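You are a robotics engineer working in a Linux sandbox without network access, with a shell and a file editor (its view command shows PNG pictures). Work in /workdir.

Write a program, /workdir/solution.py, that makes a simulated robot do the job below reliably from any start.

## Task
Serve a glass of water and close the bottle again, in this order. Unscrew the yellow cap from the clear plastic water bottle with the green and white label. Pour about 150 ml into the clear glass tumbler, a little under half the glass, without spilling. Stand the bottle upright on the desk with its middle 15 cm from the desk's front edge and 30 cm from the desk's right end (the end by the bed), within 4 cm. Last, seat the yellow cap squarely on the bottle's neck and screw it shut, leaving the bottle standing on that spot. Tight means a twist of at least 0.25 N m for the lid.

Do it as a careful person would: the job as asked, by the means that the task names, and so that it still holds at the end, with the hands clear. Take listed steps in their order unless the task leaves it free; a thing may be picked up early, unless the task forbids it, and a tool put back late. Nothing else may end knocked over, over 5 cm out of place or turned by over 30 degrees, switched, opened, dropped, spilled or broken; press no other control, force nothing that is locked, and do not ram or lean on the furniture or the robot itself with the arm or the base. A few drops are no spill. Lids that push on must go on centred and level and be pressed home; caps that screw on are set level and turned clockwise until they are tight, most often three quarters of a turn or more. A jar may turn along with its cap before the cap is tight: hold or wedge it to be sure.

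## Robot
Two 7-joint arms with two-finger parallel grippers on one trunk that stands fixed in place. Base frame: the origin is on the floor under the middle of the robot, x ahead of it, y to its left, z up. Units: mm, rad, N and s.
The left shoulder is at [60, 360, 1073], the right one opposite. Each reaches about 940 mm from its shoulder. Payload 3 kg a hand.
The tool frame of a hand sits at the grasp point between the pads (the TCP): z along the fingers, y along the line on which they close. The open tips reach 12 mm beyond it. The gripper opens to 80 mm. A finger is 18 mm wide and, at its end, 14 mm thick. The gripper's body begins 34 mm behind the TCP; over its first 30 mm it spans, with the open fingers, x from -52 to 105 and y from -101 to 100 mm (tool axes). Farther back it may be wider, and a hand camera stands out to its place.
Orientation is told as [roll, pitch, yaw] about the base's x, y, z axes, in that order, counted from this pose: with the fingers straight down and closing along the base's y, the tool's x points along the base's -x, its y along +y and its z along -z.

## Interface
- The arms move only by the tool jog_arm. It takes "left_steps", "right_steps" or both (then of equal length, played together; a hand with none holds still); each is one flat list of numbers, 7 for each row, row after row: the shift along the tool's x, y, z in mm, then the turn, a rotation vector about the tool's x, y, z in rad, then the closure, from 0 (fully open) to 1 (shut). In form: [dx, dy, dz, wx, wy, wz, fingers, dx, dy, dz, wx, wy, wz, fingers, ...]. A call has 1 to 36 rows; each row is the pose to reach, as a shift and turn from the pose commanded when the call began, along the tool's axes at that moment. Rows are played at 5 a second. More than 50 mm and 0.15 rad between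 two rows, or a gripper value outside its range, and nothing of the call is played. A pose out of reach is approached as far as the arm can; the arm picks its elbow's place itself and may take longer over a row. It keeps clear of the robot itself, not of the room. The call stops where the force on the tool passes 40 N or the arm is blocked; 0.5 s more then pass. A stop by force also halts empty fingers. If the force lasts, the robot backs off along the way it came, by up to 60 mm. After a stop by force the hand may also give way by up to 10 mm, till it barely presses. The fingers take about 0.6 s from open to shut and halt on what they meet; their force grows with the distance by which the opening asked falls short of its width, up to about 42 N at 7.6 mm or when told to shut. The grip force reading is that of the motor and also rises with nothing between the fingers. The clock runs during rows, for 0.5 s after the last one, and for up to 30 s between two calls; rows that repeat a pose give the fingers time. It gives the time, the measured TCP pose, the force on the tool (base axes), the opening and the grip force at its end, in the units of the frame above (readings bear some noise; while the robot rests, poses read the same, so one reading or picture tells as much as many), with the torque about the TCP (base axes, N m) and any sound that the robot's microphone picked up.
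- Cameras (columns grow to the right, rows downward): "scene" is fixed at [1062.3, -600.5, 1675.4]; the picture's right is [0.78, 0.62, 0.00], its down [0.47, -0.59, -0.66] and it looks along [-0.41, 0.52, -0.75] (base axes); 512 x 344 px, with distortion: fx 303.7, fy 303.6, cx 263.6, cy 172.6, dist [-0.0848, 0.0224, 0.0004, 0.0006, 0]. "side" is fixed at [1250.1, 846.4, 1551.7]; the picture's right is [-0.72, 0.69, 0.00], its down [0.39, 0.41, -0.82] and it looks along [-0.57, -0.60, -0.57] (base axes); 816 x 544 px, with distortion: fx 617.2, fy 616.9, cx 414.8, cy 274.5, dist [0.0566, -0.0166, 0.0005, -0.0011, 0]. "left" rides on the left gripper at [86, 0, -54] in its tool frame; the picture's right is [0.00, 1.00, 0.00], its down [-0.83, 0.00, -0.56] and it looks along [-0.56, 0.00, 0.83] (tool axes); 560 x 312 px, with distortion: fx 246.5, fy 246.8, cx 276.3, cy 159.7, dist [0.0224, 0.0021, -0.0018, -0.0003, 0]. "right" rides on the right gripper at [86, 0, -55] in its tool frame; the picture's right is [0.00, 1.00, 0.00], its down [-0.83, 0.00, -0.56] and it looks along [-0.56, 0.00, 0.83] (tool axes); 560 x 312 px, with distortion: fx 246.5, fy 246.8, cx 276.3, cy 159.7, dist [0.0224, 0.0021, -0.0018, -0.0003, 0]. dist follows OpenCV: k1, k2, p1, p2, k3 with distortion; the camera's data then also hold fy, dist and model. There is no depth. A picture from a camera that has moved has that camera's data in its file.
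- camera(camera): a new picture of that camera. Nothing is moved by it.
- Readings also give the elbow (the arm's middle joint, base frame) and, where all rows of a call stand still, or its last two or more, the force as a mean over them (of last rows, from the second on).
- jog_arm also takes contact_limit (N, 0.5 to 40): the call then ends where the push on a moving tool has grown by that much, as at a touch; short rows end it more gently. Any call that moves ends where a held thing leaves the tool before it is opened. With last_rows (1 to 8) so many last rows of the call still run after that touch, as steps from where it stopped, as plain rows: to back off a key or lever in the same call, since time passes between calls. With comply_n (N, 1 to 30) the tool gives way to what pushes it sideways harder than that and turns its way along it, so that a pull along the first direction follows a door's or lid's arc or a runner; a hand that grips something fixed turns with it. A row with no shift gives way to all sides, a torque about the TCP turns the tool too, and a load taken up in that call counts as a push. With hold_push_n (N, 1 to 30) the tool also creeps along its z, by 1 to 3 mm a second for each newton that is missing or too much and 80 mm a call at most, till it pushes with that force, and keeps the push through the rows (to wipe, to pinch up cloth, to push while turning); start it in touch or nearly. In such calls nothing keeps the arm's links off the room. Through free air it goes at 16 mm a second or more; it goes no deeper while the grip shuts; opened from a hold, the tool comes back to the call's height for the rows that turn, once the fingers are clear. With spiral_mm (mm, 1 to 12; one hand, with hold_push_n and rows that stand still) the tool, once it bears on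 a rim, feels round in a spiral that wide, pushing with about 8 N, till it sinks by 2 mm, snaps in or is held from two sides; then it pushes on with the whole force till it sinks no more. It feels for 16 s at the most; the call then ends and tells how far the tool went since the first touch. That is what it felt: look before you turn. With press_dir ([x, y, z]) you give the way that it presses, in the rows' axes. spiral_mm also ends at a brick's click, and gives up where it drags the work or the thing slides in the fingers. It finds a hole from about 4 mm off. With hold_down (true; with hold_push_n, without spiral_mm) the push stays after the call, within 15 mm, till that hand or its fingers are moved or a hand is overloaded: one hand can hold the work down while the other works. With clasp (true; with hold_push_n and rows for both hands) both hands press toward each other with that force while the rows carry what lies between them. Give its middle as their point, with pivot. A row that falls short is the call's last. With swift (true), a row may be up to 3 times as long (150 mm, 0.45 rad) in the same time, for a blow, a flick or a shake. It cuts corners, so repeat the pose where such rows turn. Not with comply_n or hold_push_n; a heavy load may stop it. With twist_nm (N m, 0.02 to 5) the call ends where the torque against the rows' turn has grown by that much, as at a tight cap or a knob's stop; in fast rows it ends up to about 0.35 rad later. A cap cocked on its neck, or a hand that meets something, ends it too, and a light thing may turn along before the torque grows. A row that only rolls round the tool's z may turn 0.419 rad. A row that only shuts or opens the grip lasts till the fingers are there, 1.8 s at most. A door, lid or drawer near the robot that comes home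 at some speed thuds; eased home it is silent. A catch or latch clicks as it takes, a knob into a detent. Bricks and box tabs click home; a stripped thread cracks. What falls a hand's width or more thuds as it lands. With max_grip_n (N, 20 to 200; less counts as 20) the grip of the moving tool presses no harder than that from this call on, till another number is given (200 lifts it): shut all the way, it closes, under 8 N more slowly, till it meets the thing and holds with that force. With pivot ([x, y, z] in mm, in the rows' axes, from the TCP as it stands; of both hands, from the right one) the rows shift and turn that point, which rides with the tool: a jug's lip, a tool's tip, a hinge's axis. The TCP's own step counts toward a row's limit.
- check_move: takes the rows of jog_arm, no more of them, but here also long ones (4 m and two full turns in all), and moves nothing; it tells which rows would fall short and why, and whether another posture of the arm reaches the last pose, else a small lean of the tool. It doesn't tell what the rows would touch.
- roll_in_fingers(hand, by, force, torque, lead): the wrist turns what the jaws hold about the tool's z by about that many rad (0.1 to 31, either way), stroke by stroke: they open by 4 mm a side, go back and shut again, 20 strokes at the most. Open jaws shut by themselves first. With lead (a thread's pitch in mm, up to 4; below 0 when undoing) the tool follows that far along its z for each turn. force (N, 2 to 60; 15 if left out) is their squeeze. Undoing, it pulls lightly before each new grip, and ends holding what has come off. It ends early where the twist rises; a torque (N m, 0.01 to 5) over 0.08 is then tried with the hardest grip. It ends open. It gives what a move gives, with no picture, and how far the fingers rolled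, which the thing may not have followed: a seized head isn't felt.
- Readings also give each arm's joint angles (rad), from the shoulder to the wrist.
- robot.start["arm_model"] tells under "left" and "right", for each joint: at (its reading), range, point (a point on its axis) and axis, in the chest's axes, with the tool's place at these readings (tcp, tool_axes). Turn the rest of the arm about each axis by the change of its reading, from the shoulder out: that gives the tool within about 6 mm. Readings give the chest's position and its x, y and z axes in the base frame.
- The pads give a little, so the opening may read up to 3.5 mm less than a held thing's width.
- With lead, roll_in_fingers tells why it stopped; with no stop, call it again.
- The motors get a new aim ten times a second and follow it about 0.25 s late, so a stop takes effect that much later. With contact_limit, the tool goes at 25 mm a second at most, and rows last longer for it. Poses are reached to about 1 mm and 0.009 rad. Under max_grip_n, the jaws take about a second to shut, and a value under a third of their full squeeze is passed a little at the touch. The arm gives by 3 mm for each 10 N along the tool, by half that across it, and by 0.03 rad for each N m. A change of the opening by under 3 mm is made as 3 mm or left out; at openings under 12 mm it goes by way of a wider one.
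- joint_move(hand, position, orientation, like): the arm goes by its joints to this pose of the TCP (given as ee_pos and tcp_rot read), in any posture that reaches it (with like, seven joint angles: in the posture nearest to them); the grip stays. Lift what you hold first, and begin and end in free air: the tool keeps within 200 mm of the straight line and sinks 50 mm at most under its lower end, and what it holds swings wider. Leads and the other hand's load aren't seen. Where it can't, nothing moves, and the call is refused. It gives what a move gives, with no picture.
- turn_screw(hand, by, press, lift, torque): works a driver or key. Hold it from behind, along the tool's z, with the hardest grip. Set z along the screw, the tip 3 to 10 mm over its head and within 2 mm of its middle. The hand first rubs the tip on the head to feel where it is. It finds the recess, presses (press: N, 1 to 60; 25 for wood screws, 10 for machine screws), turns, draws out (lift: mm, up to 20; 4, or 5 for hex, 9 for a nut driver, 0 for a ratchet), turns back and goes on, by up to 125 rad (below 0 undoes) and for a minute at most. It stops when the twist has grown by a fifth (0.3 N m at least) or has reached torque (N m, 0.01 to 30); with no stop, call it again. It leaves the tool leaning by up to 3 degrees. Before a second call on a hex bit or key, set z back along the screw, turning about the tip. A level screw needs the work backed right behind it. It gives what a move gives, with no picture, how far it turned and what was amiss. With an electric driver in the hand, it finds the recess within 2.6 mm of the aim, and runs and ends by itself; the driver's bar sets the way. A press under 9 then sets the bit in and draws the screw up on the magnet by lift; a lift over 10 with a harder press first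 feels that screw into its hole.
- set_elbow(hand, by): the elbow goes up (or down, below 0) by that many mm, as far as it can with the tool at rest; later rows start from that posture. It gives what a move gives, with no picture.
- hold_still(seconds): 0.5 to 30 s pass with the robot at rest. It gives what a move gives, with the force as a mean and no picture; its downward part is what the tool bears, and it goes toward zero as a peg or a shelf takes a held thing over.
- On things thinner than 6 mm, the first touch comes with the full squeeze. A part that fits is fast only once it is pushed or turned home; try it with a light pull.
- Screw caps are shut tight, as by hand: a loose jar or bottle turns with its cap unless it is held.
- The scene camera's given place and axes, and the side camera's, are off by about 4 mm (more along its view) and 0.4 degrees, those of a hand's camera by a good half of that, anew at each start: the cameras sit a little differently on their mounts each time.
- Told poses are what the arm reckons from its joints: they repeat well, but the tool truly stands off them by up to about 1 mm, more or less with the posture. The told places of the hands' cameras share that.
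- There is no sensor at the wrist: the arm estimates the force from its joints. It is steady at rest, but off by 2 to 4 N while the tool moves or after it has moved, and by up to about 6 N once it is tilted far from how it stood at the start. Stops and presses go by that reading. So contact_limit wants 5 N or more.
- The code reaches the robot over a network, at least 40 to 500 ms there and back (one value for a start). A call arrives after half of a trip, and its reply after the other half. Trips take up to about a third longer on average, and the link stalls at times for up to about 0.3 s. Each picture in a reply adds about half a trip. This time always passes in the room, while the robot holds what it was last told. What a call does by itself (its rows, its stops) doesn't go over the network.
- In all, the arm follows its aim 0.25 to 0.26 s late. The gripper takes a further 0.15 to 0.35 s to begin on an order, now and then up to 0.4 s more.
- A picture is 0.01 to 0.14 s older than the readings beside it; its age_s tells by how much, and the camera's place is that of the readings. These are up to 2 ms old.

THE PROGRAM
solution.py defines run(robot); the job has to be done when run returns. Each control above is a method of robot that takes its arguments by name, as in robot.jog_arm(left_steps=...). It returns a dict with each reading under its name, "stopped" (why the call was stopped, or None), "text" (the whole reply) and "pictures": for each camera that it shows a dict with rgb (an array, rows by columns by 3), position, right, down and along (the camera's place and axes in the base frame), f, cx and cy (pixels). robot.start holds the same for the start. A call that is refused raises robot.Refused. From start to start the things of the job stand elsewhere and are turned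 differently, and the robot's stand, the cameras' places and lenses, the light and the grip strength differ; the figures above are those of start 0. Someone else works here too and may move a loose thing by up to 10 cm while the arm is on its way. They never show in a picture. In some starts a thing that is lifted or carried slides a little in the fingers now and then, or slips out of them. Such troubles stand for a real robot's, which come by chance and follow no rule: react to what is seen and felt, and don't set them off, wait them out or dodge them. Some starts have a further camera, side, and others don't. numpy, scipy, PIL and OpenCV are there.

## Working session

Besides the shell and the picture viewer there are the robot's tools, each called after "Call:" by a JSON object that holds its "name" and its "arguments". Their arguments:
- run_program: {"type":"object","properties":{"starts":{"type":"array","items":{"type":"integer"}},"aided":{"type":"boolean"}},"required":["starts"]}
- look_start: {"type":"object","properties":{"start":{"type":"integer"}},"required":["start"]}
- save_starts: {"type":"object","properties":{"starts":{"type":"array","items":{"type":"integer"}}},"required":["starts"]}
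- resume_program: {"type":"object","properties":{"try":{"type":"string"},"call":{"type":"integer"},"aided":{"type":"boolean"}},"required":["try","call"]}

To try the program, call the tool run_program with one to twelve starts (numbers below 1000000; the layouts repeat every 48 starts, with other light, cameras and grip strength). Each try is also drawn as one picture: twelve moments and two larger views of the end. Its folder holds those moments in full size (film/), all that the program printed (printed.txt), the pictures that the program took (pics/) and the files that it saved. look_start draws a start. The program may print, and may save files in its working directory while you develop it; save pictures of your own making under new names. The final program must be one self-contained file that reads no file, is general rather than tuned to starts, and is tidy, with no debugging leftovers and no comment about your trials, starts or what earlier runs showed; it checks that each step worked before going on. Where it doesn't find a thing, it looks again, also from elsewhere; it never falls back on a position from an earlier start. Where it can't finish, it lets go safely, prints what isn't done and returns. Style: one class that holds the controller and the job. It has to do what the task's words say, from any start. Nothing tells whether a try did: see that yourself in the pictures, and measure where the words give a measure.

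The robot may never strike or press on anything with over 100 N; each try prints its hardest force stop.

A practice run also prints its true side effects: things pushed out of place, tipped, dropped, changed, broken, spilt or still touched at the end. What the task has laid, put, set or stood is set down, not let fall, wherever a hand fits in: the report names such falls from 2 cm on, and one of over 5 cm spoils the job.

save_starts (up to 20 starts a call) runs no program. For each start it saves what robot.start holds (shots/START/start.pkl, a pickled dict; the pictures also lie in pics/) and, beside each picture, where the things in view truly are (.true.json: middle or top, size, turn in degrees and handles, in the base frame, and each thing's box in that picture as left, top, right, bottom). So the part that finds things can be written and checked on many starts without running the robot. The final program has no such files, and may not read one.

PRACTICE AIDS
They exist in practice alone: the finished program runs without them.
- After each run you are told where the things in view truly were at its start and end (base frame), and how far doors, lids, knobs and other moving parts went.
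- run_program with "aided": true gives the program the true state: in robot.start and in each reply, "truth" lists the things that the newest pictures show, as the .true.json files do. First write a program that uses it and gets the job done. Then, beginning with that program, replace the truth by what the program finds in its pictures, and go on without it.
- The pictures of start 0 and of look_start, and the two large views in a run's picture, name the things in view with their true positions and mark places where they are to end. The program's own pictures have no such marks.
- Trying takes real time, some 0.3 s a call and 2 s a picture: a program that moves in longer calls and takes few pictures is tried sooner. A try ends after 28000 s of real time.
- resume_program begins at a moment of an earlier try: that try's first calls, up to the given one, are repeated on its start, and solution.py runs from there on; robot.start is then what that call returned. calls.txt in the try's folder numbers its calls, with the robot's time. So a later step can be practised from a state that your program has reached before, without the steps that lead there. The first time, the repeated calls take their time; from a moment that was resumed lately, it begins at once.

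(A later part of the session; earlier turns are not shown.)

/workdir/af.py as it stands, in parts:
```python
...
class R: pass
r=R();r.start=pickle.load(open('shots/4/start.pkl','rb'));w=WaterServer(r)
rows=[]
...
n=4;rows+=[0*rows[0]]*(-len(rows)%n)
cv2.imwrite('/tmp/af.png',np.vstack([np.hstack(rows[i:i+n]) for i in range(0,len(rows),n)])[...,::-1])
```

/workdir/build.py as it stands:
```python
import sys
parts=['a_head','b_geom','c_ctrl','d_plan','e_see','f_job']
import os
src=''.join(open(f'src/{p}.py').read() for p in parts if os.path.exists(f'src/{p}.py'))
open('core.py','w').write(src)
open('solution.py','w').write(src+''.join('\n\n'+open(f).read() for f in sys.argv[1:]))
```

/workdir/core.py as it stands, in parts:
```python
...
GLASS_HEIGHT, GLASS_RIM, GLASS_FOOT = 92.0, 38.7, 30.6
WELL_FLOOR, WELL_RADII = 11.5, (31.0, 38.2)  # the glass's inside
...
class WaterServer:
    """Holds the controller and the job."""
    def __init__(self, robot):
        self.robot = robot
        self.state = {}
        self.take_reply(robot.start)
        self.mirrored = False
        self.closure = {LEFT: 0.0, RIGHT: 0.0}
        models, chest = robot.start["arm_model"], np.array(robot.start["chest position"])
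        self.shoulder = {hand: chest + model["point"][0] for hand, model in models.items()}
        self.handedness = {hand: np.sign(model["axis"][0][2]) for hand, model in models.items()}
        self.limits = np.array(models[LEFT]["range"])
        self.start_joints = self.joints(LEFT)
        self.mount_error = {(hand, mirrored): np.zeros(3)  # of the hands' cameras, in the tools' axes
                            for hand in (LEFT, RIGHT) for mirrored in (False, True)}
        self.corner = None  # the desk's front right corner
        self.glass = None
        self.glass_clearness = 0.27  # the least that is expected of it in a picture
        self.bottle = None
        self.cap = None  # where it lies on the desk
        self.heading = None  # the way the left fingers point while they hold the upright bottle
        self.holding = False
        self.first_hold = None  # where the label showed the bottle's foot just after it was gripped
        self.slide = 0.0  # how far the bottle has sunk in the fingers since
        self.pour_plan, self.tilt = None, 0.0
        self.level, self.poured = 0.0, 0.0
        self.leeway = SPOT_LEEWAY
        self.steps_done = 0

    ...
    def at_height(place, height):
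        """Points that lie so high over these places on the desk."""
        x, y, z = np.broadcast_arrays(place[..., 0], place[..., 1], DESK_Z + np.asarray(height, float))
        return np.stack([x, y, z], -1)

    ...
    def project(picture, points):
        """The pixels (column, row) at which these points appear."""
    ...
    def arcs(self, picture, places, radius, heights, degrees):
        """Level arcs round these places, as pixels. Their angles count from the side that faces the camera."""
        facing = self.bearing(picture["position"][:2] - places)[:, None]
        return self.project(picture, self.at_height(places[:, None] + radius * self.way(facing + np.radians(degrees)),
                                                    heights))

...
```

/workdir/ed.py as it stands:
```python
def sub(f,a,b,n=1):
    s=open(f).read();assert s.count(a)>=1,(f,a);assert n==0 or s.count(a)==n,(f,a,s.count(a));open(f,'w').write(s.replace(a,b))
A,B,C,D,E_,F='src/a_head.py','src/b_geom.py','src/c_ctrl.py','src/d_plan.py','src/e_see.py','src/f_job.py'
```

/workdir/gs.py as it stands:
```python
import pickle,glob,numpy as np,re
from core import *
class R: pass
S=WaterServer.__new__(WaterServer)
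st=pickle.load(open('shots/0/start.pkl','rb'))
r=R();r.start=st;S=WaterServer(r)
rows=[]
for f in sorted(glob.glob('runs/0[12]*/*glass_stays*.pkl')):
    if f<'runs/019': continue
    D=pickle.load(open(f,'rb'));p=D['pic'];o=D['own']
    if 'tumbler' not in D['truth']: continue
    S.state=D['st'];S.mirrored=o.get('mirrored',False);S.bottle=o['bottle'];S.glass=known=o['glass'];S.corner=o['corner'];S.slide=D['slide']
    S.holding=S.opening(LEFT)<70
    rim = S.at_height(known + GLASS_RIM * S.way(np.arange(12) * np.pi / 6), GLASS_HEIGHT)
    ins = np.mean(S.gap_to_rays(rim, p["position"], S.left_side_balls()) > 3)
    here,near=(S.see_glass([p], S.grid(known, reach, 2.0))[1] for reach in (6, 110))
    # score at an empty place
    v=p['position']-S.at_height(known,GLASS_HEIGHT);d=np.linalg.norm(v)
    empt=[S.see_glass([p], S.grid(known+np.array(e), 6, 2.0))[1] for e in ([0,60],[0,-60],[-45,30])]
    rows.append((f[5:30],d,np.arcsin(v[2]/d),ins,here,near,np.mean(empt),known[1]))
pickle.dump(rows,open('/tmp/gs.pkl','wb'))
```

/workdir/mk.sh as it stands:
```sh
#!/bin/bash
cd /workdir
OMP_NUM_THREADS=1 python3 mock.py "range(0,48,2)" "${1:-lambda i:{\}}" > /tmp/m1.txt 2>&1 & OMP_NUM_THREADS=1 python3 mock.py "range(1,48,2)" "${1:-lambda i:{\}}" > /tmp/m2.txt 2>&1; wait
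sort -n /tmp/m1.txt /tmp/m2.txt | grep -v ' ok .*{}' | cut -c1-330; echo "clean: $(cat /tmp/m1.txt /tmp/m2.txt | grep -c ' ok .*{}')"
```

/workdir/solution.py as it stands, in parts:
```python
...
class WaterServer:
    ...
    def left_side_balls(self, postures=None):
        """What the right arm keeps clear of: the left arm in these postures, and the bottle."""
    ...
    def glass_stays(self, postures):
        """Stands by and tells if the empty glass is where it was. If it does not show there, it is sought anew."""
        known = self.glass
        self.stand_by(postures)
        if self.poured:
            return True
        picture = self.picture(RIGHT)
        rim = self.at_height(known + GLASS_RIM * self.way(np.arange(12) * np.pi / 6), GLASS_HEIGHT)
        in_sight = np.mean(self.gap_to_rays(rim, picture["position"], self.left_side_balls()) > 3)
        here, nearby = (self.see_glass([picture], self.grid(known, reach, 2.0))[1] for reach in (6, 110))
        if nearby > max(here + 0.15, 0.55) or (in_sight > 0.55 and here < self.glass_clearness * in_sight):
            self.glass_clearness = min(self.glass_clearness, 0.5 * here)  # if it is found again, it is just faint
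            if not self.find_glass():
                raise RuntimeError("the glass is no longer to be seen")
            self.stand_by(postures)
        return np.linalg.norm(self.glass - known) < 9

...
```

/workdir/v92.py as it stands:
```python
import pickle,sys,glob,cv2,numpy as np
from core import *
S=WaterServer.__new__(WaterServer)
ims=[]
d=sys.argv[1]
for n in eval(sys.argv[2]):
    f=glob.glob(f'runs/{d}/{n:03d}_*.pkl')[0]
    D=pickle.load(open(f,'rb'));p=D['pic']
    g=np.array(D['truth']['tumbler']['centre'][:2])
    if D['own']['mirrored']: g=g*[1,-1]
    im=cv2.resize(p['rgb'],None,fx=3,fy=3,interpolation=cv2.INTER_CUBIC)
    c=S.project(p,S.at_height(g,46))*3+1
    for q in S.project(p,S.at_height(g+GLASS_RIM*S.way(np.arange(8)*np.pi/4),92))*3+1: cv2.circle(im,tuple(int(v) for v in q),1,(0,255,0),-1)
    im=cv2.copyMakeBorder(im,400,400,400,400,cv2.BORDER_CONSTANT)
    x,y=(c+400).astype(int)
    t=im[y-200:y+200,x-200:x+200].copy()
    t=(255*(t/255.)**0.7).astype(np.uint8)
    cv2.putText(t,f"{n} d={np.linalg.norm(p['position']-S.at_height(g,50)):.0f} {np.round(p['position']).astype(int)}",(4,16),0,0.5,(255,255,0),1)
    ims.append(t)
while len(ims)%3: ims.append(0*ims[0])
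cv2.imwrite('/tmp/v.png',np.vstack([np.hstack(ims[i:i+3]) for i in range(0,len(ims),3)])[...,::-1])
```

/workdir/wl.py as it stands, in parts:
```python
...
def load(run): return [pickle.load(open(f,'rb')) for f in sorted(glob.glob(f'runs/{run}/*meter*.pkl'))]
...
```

Call:
{"name": "run_program", "arguments": {"starts": [92,85,63,69,87,88], "aided": true}}

```text
start 92: the program ran to its end; ended at 271 s after 179 calls; force stops 0; side effects: none; picture: runs/025_start92/film.png
truly, at the start (base frame, mm): water bottle middle [715.0, 403.0, 886.0], turned -85.0 degrees; tumbler middle [820.0, 321.0, 826.0], turned 26.0 degrees; front desk strip top [805.0, 185.0, 780.0], turned -90.0 degrees; lid middle [715.0, 403.0, 990.0], turned -85.0 degrees
truly, at the end (base frame, mm): water bottle middle [806.0, -169.0, 886.0], turned -107.0 degrees; tumbler middle [820.0, 321.0, 826.0], turned 26.0 degrees; front desk strip top [805.0, 185.0, 780.0], turned -90.0 degrees; usb stick middle [1005.0, 537.0, 784.0], turned 110.0 degrees; near power lead middle [1036.0, 204.0, 786.0]; crumpled plastic bag middle [1046.0, 188.0, 784.0], its own corners [[959.0, 291.0, 787.0], [969.0, 102.0, 780.0], [1130.0, 84.0, 781.0], [1128.0, 284.0, 780.0]], 80% lying open; near lead plug middle [1059.0, 183.0, 800.0], turned 35.0 degrees; small bubble wrap scrap middle [1115.0, 245.0, 798.0], its own corners [[1061.0, 260.0, 790.0], [1096.0, 192.0, 809.0], [1168.0, 231.0, 787.0], [1131.0, 298.0, 783.0]], 95% lying open; near lead connector middle [1104.0, 218.0, 789.0], turned -174.0 degrees; large bubble wrap middle [1133.0, 389.0, 805.0], its own corners [[980.0, 503.0, 842.0], [954.0, 323.0, 820.0], [1281.0, 254.0, 830.0], [1314.0, 472.0, 838.0]], 86%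 lying open; pen middle [975.0, 680.0, 785.0], turned -94.0 degrees; socket one switch middle [1132.0, 525.0, 817.0], turned to -11.0 degrees (shut -11.0, open 11.0); paint brush middle [1035.0, 670.0, 788.0], turned -86.0 degrees; far video lead plug middle [1165.0, 283.0, 787.0], turned -22.0 degrees; lid middle [806.0, -169.0, 990.0], turned -89.0 degrees
truly, parts that move: socket one switch turns from -11 (shut) to 11 (open) degrees: -11 at the start, -11 to -11 on the way, -11 at the end; socket two switch turns from -11 (shut) to 11 (open) degrees: -11 at the start, -11 to -11 on the way, -11 at the end; lower blue folder cover turns from 0 (shut) to 178 (open) degrees: -0 at the start, -0 to -0 on the way, -0 at the end; upper blue folder cover turns from 0 (shut) to 178 (open) degrees: -0 at the start, -0 to -0 on the way, -0 at the end; number pad zero key slides from 0 (shut) to 3 (open) mm: -0 at the start, -0 to -0 on the way, -0 at the end; right key slides from 0 (shut) to 3 (open) mm: -0 at the start, -0 to -0 on the way, -0 at the end; number pad dot key slides from 0 (shut) to 3 (open) mm: -0 at the start, -0 to -0 on the way, -0 at the end; down key slides from 0 (shut) to 3 (open) mm: -0 at the start, -0 to -0 on the way, -0 at the end
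end 4 150 55.0

start 85: the program ran to its end; ended at 375 s after 205 calls; force stops 0; side effects: none; picture: runs/025_start85/film.png
truly, at the start (base frame, mm): water bottle middle [827.0, 361.0, 886.0], turned 46.0 degrees; tumbler middle [697.0, 284.0, 826.0], turned -94.0 degrees; front desk strip top [755.0, 235.0, 780.0], turned -90.0 degrees
truly, at the end (base frame, mm): water bottle middle [774.0, -148.0, 886.0], turned 14.0 degrees; tumbler middle [697.0, 284.0, 826.0], turned -94.0 degrees; front desk strip top [755.0, 235.0, 780.0], turned -90.0 degrees; near power lead middle [986.0, 254.0, 786.0]; crumpled plastic bag middle [996.0, 238.0, 784.0], its own corners [[909.0, 341.0, 787.0], [919.0, 152.0, 780.0], [1080.0, 134.0, 781.0], [1078.0, 334.0, 780.0]], 80% lying open; near lead plug middle [1009.0, 233.0, 800.0], turned 35.0 degrees; usb stick middle [955.0, 587.0, 784.0], turned 110.0 degrees; lid middle [774.0, -148.0, 990.0], turned 38.0 degrees; near lead connector middle [1054.0, 268.0, 789.0], turned -174.0 degrees; small bubble wrap scrap middle [1065.0, 295.0, 798.0], its own corners [[1011.0, 310.0, 790.0], [1046.0, 242.0, 809.0], [1118.0, 281.0, 787.0], [1081.0, 348.0, 783.0]], 95% lying open
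truly, parts that move: socket one switch turns from -11 (shut) to 11 (open) degrees: -11 at the start, -11 to -11 on the way, -11 at the end; socket two switch turns from -11 (shut) to 11 (open) degrees: -11 at the start, -11 to -11 on the way, -11 at the end; lower blue folder cover turns from 0 (shut) to 178 (open) degrees: -0 at the start, -0 to -0 on the way, -0 at the end; number pad zero key slides from 0 (shut) to 3 (open) mm: -0 at the start, -0 to -0 on the way, -0 at the end; number pad dot key slides from 0 (shut) to 3 (open) mm: -0 at the start, -0 to -0 on the way, -0 at the end; right key slides from 0 (shut) to 3 (open) mm: -0 at the start, -0 to -0 on the way, -0 at the end; down key slides from 0 (shut) to 3 (open) mm: -0 at the start, -0 to -0 on the way, -0 at the end; number pad enter key slides from 0 (shut) to 3 (open) mm: -0 at the start, -0 to -0 on the way, -0 at the end
Trouble: the glass is no longer to be seen.
end 4 152 55.5

start 63: the program ran to its end; ended at 288 s after 181 calls; force stops 0; side effects: none; picture: runs/025_start63/film.png
truly, at the start (base frame, mm): water bottle middle [735.0, 271.0, 886.0], turned -59.0 degrees; tumbler middle [890.0, 247.0, 826.0], turned -75.0 degrees; front desk strip top [805.0, 235.0, 780.0], turned -90.0 degrees; lid middle [735.0, 271.0, 990.0], turned -59.0 degrees
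truly, at the end (base frame, mm): water bottle middle [798.0, -135.0, 886.0], turned -76.0 degrees; tumbler middle [890.0, 247.0, 826.0], turned -75.0 degrees; front desk strip top [805.0, 235.0, 780.0], turned -90.0 degrees; near power lead middle [1036.0, 253.0, 786.0]; crumpled plastic bag middle [1046.0, 238.0, 784.0], its own corners [[959.0, 340.0, 787.0], [969.0, 152.0, 780.0], [1130.0, 134.0, 781.0], [1128.0, 333.0, 780.0]], 80% lying open; near lead plug middle [1059.0, 233.0, 800.0], turned 35.0 degrees; near lead connector middle [1104.0, 268.0, 789.0], turned -174.0 degrees; small bubble wrap scrap middle [1115.0, 295.0, 798.0], its own corners [[1061.0, 310.0, 790.0], [1096.0, 242.0, 809.0], [1168.0, 281.0, 787.0], [1131.0, 348.0, 783.0]], 95% lying open; near video lead plug middle [1137.0, 181.0, 788.0], turned 172.0 degrees; large bubble wrap middle [1133.0, 439.0, 805.0], its own corners [[980.0, 553.0, 842.0], [954.0, 372.0, 820.0], [1281.0, 304.0, 830.0], [1315.0, 522.0, 838.0]], 86% lying open; far video lead plug middle [1165.0, 333.0, 787.0], turned -22.0 degrees; usb stick middle [1005.0, 587.0, 784.0], turned 110.0 degrees; video lead middle [1107.0, 54.0, 784.0]; far lead connector middle [1149.0, 149.0, 789.0], turned 178.0 degrees; lid middle [798.0, -135.0, 990.0], turned -54.0 degrees; top paper sheet middle [1139.0, 14.0, 806.0], its own corners [[1024.0, 101.0, 794.0], [1044.0, -94.0, 796.0], [1254.0, -72.0, 817.0], [1233.0, 123.0, 815.0]], 100% lying open
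truly, parts that move: lower blue folder cover turns from 0 (shut) to 178 (open) degrees: -0 at the start, -0 to -0 on the way, -0 at the end; upper blue folder cover turns from 0 (shut) to 178 (open) degrees: -0 at the start, -0 to -0 on the way, -0 at the end; number pad zero key slides from 0 (shut) to 3 (open) mm: -0 at the start, -0 to -0 on the way, -0 at the end; number pad dot key slides from 0 (shut) to 3 (open) mm: -0 at the start, -0 to -0 on the way, -0 at the end; right key slides from 0 (shut) to 3 (open) mm: -0 at the start, -0 to -0 on the way, -0 at the end; down key slides from 0 (shut) to 3 (open) mm: -0 at the start, -0 to -0 on the way, -0 at the end; left key slides from 0 (shut) to 3 (open) mm: -0 at the start, -0 to -0 on the way, -0 at the end; yellow folder cover turns from 0 (shut) to 178 (open) degrees: -0 at the start, -0 to -0 on the way, -0 at the end
end 4 146 54.0

start 69: the program ran to its end; ended at 283 s after 157 calls; force stops 0; side effects: none; picture: runs/025_start69/film.png
truly, at the start (base frame, mm): water bottle middle [732.0, 210.0, 886.0], turned -20.0 degrees; tumbler middle [858.0, 205.0, 826.0], turned 41.0 degrees; front desk strip top [805.0, 235.0, 780.0], turned -90.0 degrees; lid middle [732.0, 210.0, 990.0], turned -20.0 degrees
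truly, at the end (base frame, mm): water bottle middle [802.0, -135.0, 886.0], turned -46.0 degrees; tumbler middle [858.0, 205.0, 826.0], turned 41.0 degrees; front desk strip top [805.0, 235.0, 780.0], turned -90.0 degrees; near power lead middle [1036.0, 253.0, 786.0]; crumpled plastic bag middle [1046.0, 238.0, 784.0], its own corners [[959.0, 340.0, 787.0], [969.0, 152.0, 780.0], [1130.0, 134.0, 781.0], [1128.0, 333.0, 780.0]], 80% lying open; near lead plug middle [1059.0, 233.0, 800.0], turned 35.0 degrees; near lead connector middle [1104.0, 268.0, 789.0], turned -174.0 degrees; small bubble wrap scrap middle [1115.0, 295.0, 798.0], its own corners [[1061.0, 310.0, 790.0], [1096.0, 242.0, 809.0], [1168.0, 281.0, 787.0], [1131.0, 348.0, 783.0]], 95% lying open; near video lead plug middle [1137.0, 181.0, 788.0], turned 172.0 degrees; lid middle [802.0, -135.0, 990.0], turned 13.0 degrees; video lead middle [1107.0, 54.0, 784.0]; far lead connector middle [1149.0, 149.0, 789.0], turned 178.0 degrees; far video lead plug middle [1165.0, 333.0, 787.0], turned -22.0 degrees; large bubble wrap middle [1133.0, 439.0, 805.0], its own corners [[980.0, 553.0, 842.0], [954.0, 372.0, 820.0], [1281.0, 304.0, 830.0], [1315.0, 522.0, 838.0]], 86% lying open; usb stick middle [1005.0, 587.0, 784.0], turned 110.0 degrees; top paper sheet middle [1139.0, 14.0, 806.0], its own corners [[1024.0, 101.0, 794.0], [1044.0, -94.0, 796.0], [1254.0, -72.0, 817.0], [1233.0, 123.0, 815.0]], 100% lying open
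truly, parts that move: lower blue folder cover turns from 0 (shut) to 178 (open) degrees: -0 at the start, -0 to -0 on the way, -0 at the end; upper blue folder cover turns from 0 (shut) to 178 (open) degrees: -0 at the start, -0 to -0 on the way, -0 at the end; number pad zero key slides from 0 (shut) to 3 (open) mm: -0 at the start, -0 to -0 on the way, -0 at the end; right key slides from 0 (shut) to 3 (open) mm: -0 at the start, -0 to -0 on the way, -0 at the end; number pad dot key slides from 0 (shut) to 3 (open) mm: -0 at the start, -0 to -0 on the way, -0 at the end; down key slides from 0 (shut) to 3 (open) mm: -0 at the start, -0 to -0 on the way, -0 at the end; left key slides from 0 (shut) to 3 (open) mm: -0 at the start, -0 to -0 on the way, -0 at the end; yellow folder cover turns from 0 (shut) to 178 (open) degrees: -0 at the start, -0 to -0 on the way, -0 at the end
end 4 150 55.0

start 87: the program ran to its end; ended at 313 s after 186 calls; force stops 0; side effects: none; picture: runs/025_start87/film.png
truly, at the start (base frame, mm): water bottle middle [773.0, 382.0, 886.0], turned -30.0 degrees; tumbler middle [644.0, 231.0, 826.0], turned 40.0 degrees; front desk strip top [705.0, 235.0, 780.0], turned -90.0 degrees; lid middle [773.0, 382.0, 990.0], turned -30.0 degrees
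truly, at the end (base frame, mm): water bottle middle [719.0, -131.0, 886.0], turned -49.0 degrees; tumbler middle [644.0, 231.0, 826.0], turned 40.0 degrees; front desk strip top [705.0, 235.0, 780.0], turned -90.0 degrees; near power lead middle [936.0, 253.0, 786.0]; crumpled plastic bag middle [946.0, 238.0, 784.0], its own corners [[859.0, 340.0, 787.0], [869.0, 152.0, 780.0], [1030.0, 134.0, 781.0], [1028.0, 333.0, 780.0]], 80% lying open; near lead plug middle [959.0, 233.0, 800.0], turned 35.0 degrees; lid middle [719.0, -131.0, 990.0], turned -10.0 degrees; near lead connector middle [1004.0, 268.0, 789.0], turned -174.0 degrees; small bubble wrap scrap middle [1015.0, 295.0, 798.0], its own corners [[961.0, 310.0, 790.0], [996.0, 242.0, 809.0], [1068.0, 281.0, 787.0], [1031.0, 348.0, 783.0]], 95% lying open; usb stick middle [905.0, 587.0, 784.0], turned 110.0 degrees
truly, parts that move: socket one switch turns from -11 (shut) to 11 (open) degrees: -11 at the start, -11 to -11 on the way, -11 at the end; socket two switch turns from -11 (shut) to 11 (open) degrees: -11 at the start, -11 to -11 on the way, -11 at the end; lower blue folder cover turns from 0 (shut) to 178 (open) degrees: -0 at the start, -0 to -0 on the way, -0 at the end; upper blue folder cover turns from 0 (shut) to 178 (open) degrees: -0 at the start, -0 to -0 on the way, -0 at the end; yellow folder cover turns from 0 (shut) to 178 (open) degrees: -0 at the start, -0 to -0 on the way, -0 at the end; number pad zero key slides from 0 (shut) to 3 (open) mm: -0 at the start, -0 to -0 on the way, -0 at the end
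end 4 153 57.5

start 88: the program ran to its end; ended at 310 s after 157 calls; force stops 0; side effects: none; picture: runs/025_start88/film.png
truly, at the start (base frame, mm): water bottle middle [699.0, 372.0, 886.0], turned 116.0 degrees; tumbler middle [682.0, 235.0, 826.0], turned 69.0 degrees; front desk strip top [705.0, 235.0, 780.0], turned -90.0 degrees; lid middle [699.0, 372.0, 990.0], turned 116.0 degrees
truly, at the end (base frame, mm): water bottle middle [721.0, -132.0, 886.0], turned 81.0 degrees; tumbler middle [682.0, 235.0, 826.0], turned 69.0 degrees; front desk strip top [705.0, 235.0, 780.0], turned -90.0 degrees; near power lead middle [936.0, 253.0, 786.0]; crumpled plastic bag middle [946.0, 238.0, 784.0], its own corners [[859.0, 340.0, 787.0], [869.0, 152.0, 780.0], [1030.0, 134.0, 781.0], [1028.0, 333.0, 780.0]], 80% lying open; near lead plug middle [959.0, 233.0, 800.0], turned 35.0 degrees; near lead connector middle [1004.0, 268.0, 789.0], turned -174.0 degrees; small bubble wrap scrap middle [1015.0, 295.0, 798.0], its own corners [[961.0, 310.0, 790.0], [996.0, 242.0, 809.0], [1068.0, 281.0, 787.0], [1031.0, 348.0, 783.0]], 95% lying open; lid middle [721.0, -132.0, 990.0], turned 127.0 degrees; usb stick middle [905.0, 587.0, 784.0], turned 110.0 degrees; near video lead plug middle [1037.0, 181.0, 788.0], turned 172.0 degrees; large bubble wrap middle [1033.0, 439.0, 805.0], its own corners [[880.0, 553.0, 842.0], [854.0, 372.0, 820.0], [1181.0, 304.0, 830.0], [1215.0, 522.0, 838.0]], 86% lying open
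truly, parts that move: socket one switch turns from -11 (shut) to 11 (open) degrees: -11 at the start, -11 to -11 on the way, -11 at the end; number pad zero key slides from 0 (shut) to 3 (open) mm: -0 at the start, -0 to -0 on the way, -0 at the end; right key slides from 0 (shut) to 3 (open) mm: -0 at the start, -0 to -0 on the way, -0 at the end; number pad dot key slides from 0 (shut) to 3 (open) mm: -0 at the start, -0 to -0 on the way, -0 at the end; down key slides from 0 (shut) to 3 (open) mm: -0 at the start, -0 to -0 on the way, -0 at the end; number pad enter key slides from 0 (shut) to 3 (open) mm: -0 at the start, -0 to -0 on the way, -0 at the end; number pad one key slides from 0 (shut) to 3 (open) mm: -0 at the start, -0 to -0 on the way, -0 at the end; number pad two key slides from 0 (shut) to 3 (open) mm: -0 at the start, -0 to -0 on the way, -0 at the end
end 4 156 56.5
```

```bash
cd /workdir && grep -nE "see_glass|find_glass|carry|survey|pour t|take_bottle|>>" runs/025_start85/log.txt | cut -c1-150 | head -70
cat > af2.py <<'EOF'
import pickle,glob,numpy as np,sys,cv2
from core import *
class R: pass
r=R();r.start=pickle.load(open('shots/4/start.pkl','rb'));w=WaterServer(r)
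rows=[]
for run in sorted(glob.glob(sys.argv[1])):
    A=sorted(glob.glob(f'{run}/*final*.pkl'))
    if not A: continue
    D=pickle.load(open(A[-1],'rb'));p=D['pic']
    g=np.array(D['truth']['tumbler']['centre'][:2])*([1,-1] if D['own']['mirrored'] else 1)
    u,v=w.project(p,w.at_height(g,50)).astype(int)
    S=2.6
    im=np.pad(p['rgb'],((100,100),(100,100),(0,0)))[v+100-85:v+100+85,u+100-70:u+100+70]
    im=cv2.resize(im,None,fx=S,fy=S,interpolation=cv2.INTER_CUBIC)
    im=(255*(im/255.)**0.75).astype(np.uint8)
    lev=55.5
    rad=np.interp(lev,[WELL_FLOOR,GLASS_HEIGHT],WELL_RADII)
    for rr,ll,col in ((rad,lev,(255,0,0)),(GLASS_RIM,92,(0,255,0))):
      for q in w.arcs(p,g[None],rr,ll,np.arange(0,360,24))[0]: cv2.circle(im,tuple(np.round((q-[u-70,v-85]+.5)*S-.5).astype(int)),1,col,-1)
    im=np.ascontiguousarray(im[::-1,::-1])
    cv2.putText(im,run[5:],(3,14),0,.5,(255,0,0),1)
    rows.append(im)
n=3;rows+=[0*rows[0]]*(-len(rows)%n)
cv2.imwrite('/tmp/af.png',np.vstack([np.hstack(rows[i:i+n]) for i in range(0,len(rows),n)])[...,::-1])
EOF
python3 af2.py 'runs/025_*'
```

```text
1:survey t=0.0
5:  #3 see_glass -> ([694.2 285. ], 0.70) true [697.0, 284.0]
7:  find_glass t=16.8
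8:    #4 see_glass -> ([ 694.6 -286.9], 0.91) true [697.0, 284.0]
9:    #4 see_glass -> ([ 694.5 -286.9], 0.91) true [697.0, 284.0]
10:    #5 see_glass -> ([ 694.9 -283.1], 0.83) true [697.0, 284.0]
11:    #5 see_glass -> ([ 694.9 -283.1], 0.83) true [697.0, 284.0]
12:  #5 find_glass -> True 
14:take_bottle t=31.8
22:  #6 see_glass -> ([702.1 286.9], 0.78) true [697.0, 284.0]
23:  #6 see_glass -> ([702.1 286.9], 0.78) true [697.0, 284.0]
30:carry t=52.5 [673.8  78. ] -0.90
31:  #11 see_glass -> ([701. 287.], 0.68) true [697.0, 284.0]
32:  #11 see_glass -> ([701. 287.], 0.68) true [697.0, 284.0]
34:#12 carry -> True 
36:   >> t 77.3 stopped in row 9 (left hand): the force on the tool changed by as much as was asked L [671.4, 81.2, 912.3] 58.4 R [694.4, 47.6, 1158.2
44:   >> t 112.0 fingers rolled: -6.632 | strokes: 3 | stopped: it has come off its thread and is still held L [671.4, 80.7, 912.7] 58.4 R [678.0, 72.
50:pour t=124.7
52:  carry t=124.7 [660.8 179.4] -0.82
53:    #17 see_glass -> ([696.7 284. ], 0.19) true [697.0, 284.0]
54:    #17 see_glass -> ([799.2 349.9], 0.31) true [697.0, 284.0]
55:    find_glass t=129.6
56:      #18 see_glass -> ([699.5 287. ], 0.32) true [697.0, 284.0]
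57:      #18 see_glass -> ([787.1 727.3], 0.38) true [697.0, 284.0]
58:      #19 see_glass -> ([701.1 287.8], 0.32) true [697.0, 284.0]
59:      #19 see_glass -> ([832.7 584.7], 0.40) true [697.0, 284.0]
60:      #20 see_glass -> ([697.  285.8], 0.21) true [697.0, 284.0]
61:      #20 see_glass -> ([906.9 214.4], 0.38) true [697.0, 284.0]
62:      #21 see_glass -> ([690.6 296.3], 0.15) true [697.0, 284.0]
63:      #21 see_glass -> ([698.7 712. ], 0.46) true [697.0, 284.0]
64:      #22 see_glass -> ([702.1 289. ], 0.36) true [697.0, 284.0]
65:      #22 see_glass -> ([861.7 696.3], 0.37) true [697.0, 284.0]
66:      #23 see_glass -> ([689.7 290. ], 0.20) true [697.0, 284.0]
67:      #23 see_glass -> ([854.4 748.9], 0.42) true [697.0, 284.0]
68:    #23 find_glass -> False 
70:   >> t 152.6 stopped in row 3 (left hand): the force on the tool changed by as much as was asked L [671.5, 81.0, 912.5] 58.4 R [694.8, 48.0, 1157.
74:survey t=161.7
76:  find_glass t=167.3
77:    #24 see_glass -> ([ 694.3 -287. ], 0.89) true [697.0, 284.0]
78:    #24 see_glass -> ([ 694.3 -287. ], 0.89) true [697.0, 284.0]
79:    #25 see_glass -> ([ 694.9 -283.3], 0.84) true [697.0, 284.0]
80:    #25 see_glass -> ([ 694.9 -283.3], 0.85) true [697.0, 284.0]
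81:  #25 find_glass -> True 
83:take_bottle t=182.1
91:  #26 see_glass -> ([697.6 284.9], 0.65) true [697.0, 284.0]
92:  #26 see_glass -> ([697.6 284.9], 0.65) true [697.0, 284.0]
97:pour t=203.5
99:  carry t=203.5 [660.  180.8] -0.94
100:    #31 see_glass -> ([698.7 282.7], 0.17) true [697.0, 284.0]
101:    #31 see_glass -> ([797.  350.7], 0.30) true [697.0, 284.0]
103:  #32 carry -> True 
104:  #33 see_glass -> ([698.  285.5], 0.42) true [697.0, 284.0]
105:  #33 see_glass -> ([698.  285.5], 0.42) true [697.0, 284.0]
133:  carry t=261.8 [ 768.8 -137. ] -1.08
135:  #58 carry -> True 
138:   >> t 286.6 stopped in row 9 (left hand): the force on the tool changed by as much as was asked L [767.3, -134.4, 912.5] 58.4 R [586.8, 24.9, 13
149:   >> t 318.6 stopped in row 11 (right hand): the force on the tool changed by as much as was asked L [767.0, -134.1, 911.8] 58.4 R [771.7, -141.5
153:   >> t 347.4 fingers rolled: 4.538 | strokes: 4 | stopped: the twist at the wrist rose to the torque asked for L [767.1, -134.1, 911.8] 56.6 R [7
```

View /tmp/af.png

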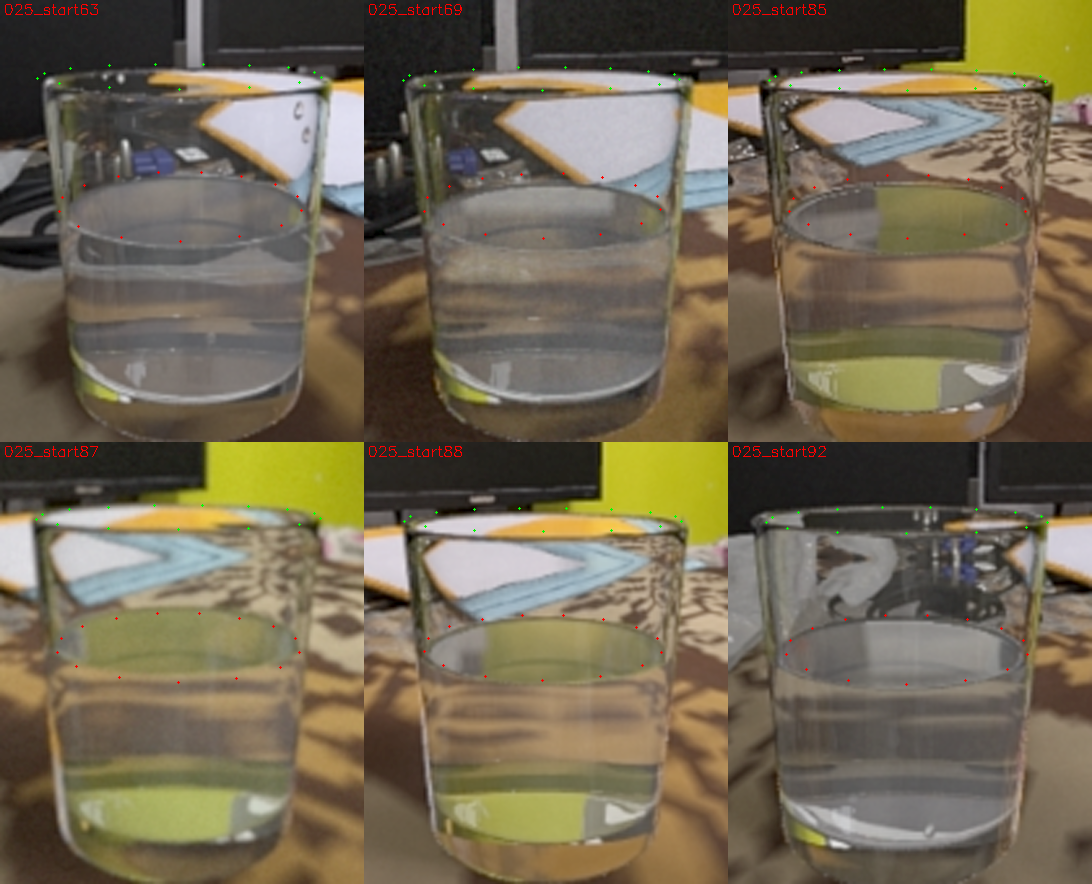

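```bash
cd /workdir && python3 v92.py 025_start85 "[17,18,31]" && sed -i "s/ins = np.mean(S.gap_to_rays(rim, p\[\"position\"\], S.left_side_balls()) > 3)/gaps=S.gap_to_rays(rim, p['position'], S.left_side_balls());ins=np.mean(gaps>3)/; s/np.mean(empt),known\[1\]))/np.mean(empt),np.mean(gaps>12),np.mean(gaps>20)))/" gs.py && python3 gs.py && python3 - <<'EOF'
import pickle,numpy as np
rows=pickle.load(open('/tmp/gs.pkl','rb'));print(len(rows))
rows=[r for r in rows if r[2]>0.5]
for r in sorted(rows,key=lambda r:r[4])[:22]: print(r[0],' '.join(f'{x:7.2f}' for x in r[1:]))
a=np.array([r[1:] for r in rows]);print([(a[:,k]>0.55).mean() for k in (2,6,7)])
EOF
```

```text
192
025_start87/017_glass_sta  463.25    0.77    0.08    0.10    0.28    0.12    0.00    0.00
024_start92/018_glass_sta  607.44    0.78    0.00    0.10    0.27    0.09    0.00    0.00
025_start92/017_glass_sta  604.45    0.79    0.17    0.12    0.31    0.06    0.00    0.00
025_start92/019_glass_sta  606.31    0.79    0.25    0.17    0.35    0.09    0.00    0.00
025_start85/031_glass_sta  463.75    0.76    0.75    0.17    0.30    0.12    0.50    0.08
019_start6/020_glass_stay  454.10    1.11    0.50    0.19    0.26    0.15    0.33    0.25
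025_start85/017_glass_sta  464.93    0.76    0.75    0.19    0.31    0.09    0.58    0.17
021_start30/017_glass_sta  342.86    0.89    0.67    0.20    0.24    0.13    0.08    0.00
024_start92/033_glass_sta  606.87    0.78    0.67    0.27    0.32    0.07    0.00    0.00
019_start6/027_glass_stay  336.44    1.11    0.58    0.27    0.27    0.13    0.42    0.33
019_start4/018_glass_stay  340.24    0.89    0.33    0.27    0.27    0.17    0.00    0.00
025_start69/020_glass_sta  605.58    0.79    0.67    0.29    0.35    0.16    0.50    0.42
019_start7/018_glass_stay  461.24    0.77    0.42    0.30    0.34    0.15    0.25    0.17
020_start14/017_glass_sta  607.65    0.79    0.83    0.36    0.36    0.18    0.75    0.58
024_start92/028_glass_sta  606.78    0.78    0.67    0.39    0.39    0.13    0.42    0.25
020_start21/017_glass_sta  607.82    0.78    0.58    0.40    0.40    0.08    0.50    0.25
019_start11/017_glass_sta  463.49    0.77    0.58    0.41    0.41    0.13    0.25    0.08
025_start63/023_glass_sta  608.65    0.78    0.58    0.41    0.41    0.20    0.58    0.42
025_start85/033_glass_sta  463.45    0.77    0.58    0.42    0.42    0.13    0.25    0.08
025_start87/019_glass_sta  347.09    0.75    0.58    0.44    0.44    0.19    0.42    0.25
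025_start88/017_glass_sta  347.77    0.75    0.58    0.45    0.45    0.16    0.42    0.42
024_start94/022_glass_sta  607.36    0.78    1.00    0.46    0.46    0.16    1.00    1.00
[np.float64(0.948051948051948), np.float64(0.8376623376623377), np.float64(0.8116883116883117)]
```

View /tmp/v.png

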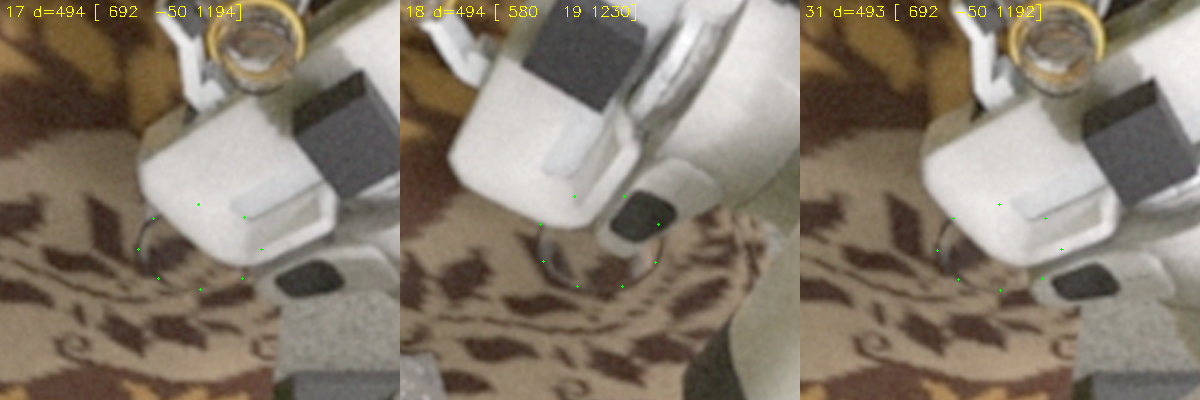

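```bash
cd /workdir && python3 - <<'EOF'
from ed import *
sub(F, 'picture["position"], self.left_side_balls()) > 3)', 'picture["position"], self.left_side_balls()) > 20)')
EOF
python3 build.py && awk 'length>120' solution.py | wc -l && ./mk.sh && python3 build.py && cp solution.py final_v2.py && python3 - <<'EOF'
import re
s=open('/workdir/solution.py').read()
for n in re.findall(r'def (\w+)',s)+re.findall(r'\b([A-Z][A-Z_]{2,})\b',s.split('class ')[0]):
    if len(re.findall(r'\b'+n+r'\b',s))<2: print('unused',n)
print(len(s.splitlines()), 'open(' in s, 'truth' in s, 'pickle' in s)
EOF
python3 -m pyflakes solution.py 2>/dev/null; ls runs | sed 's/.*start//' | sort -n | uniq | tr '\n' ' '
```

```text
0
19 ok t=224 calls=134 cpu=3 vol=146 off=2 {'arms': (8, 'jog<unscrew')} 
42 ok t=249 calls=150 cpu=3 vol=144 off=4 {'bedge': (-23, 'jog<walk')} 
clean: 46
unused __init__
1566 False False False
0 1 2 3 4 5 6 7 8 9 10 11 12 13 14 15 16 17 18 19 20 21 22 23 24 25 26 27 28 29 30 31 32 33 34 35 36 37 38 39 40 41 42 43 44 45 46 47 48 49 50 51 56 63 69 85 86 87 88 92 93 94 
```

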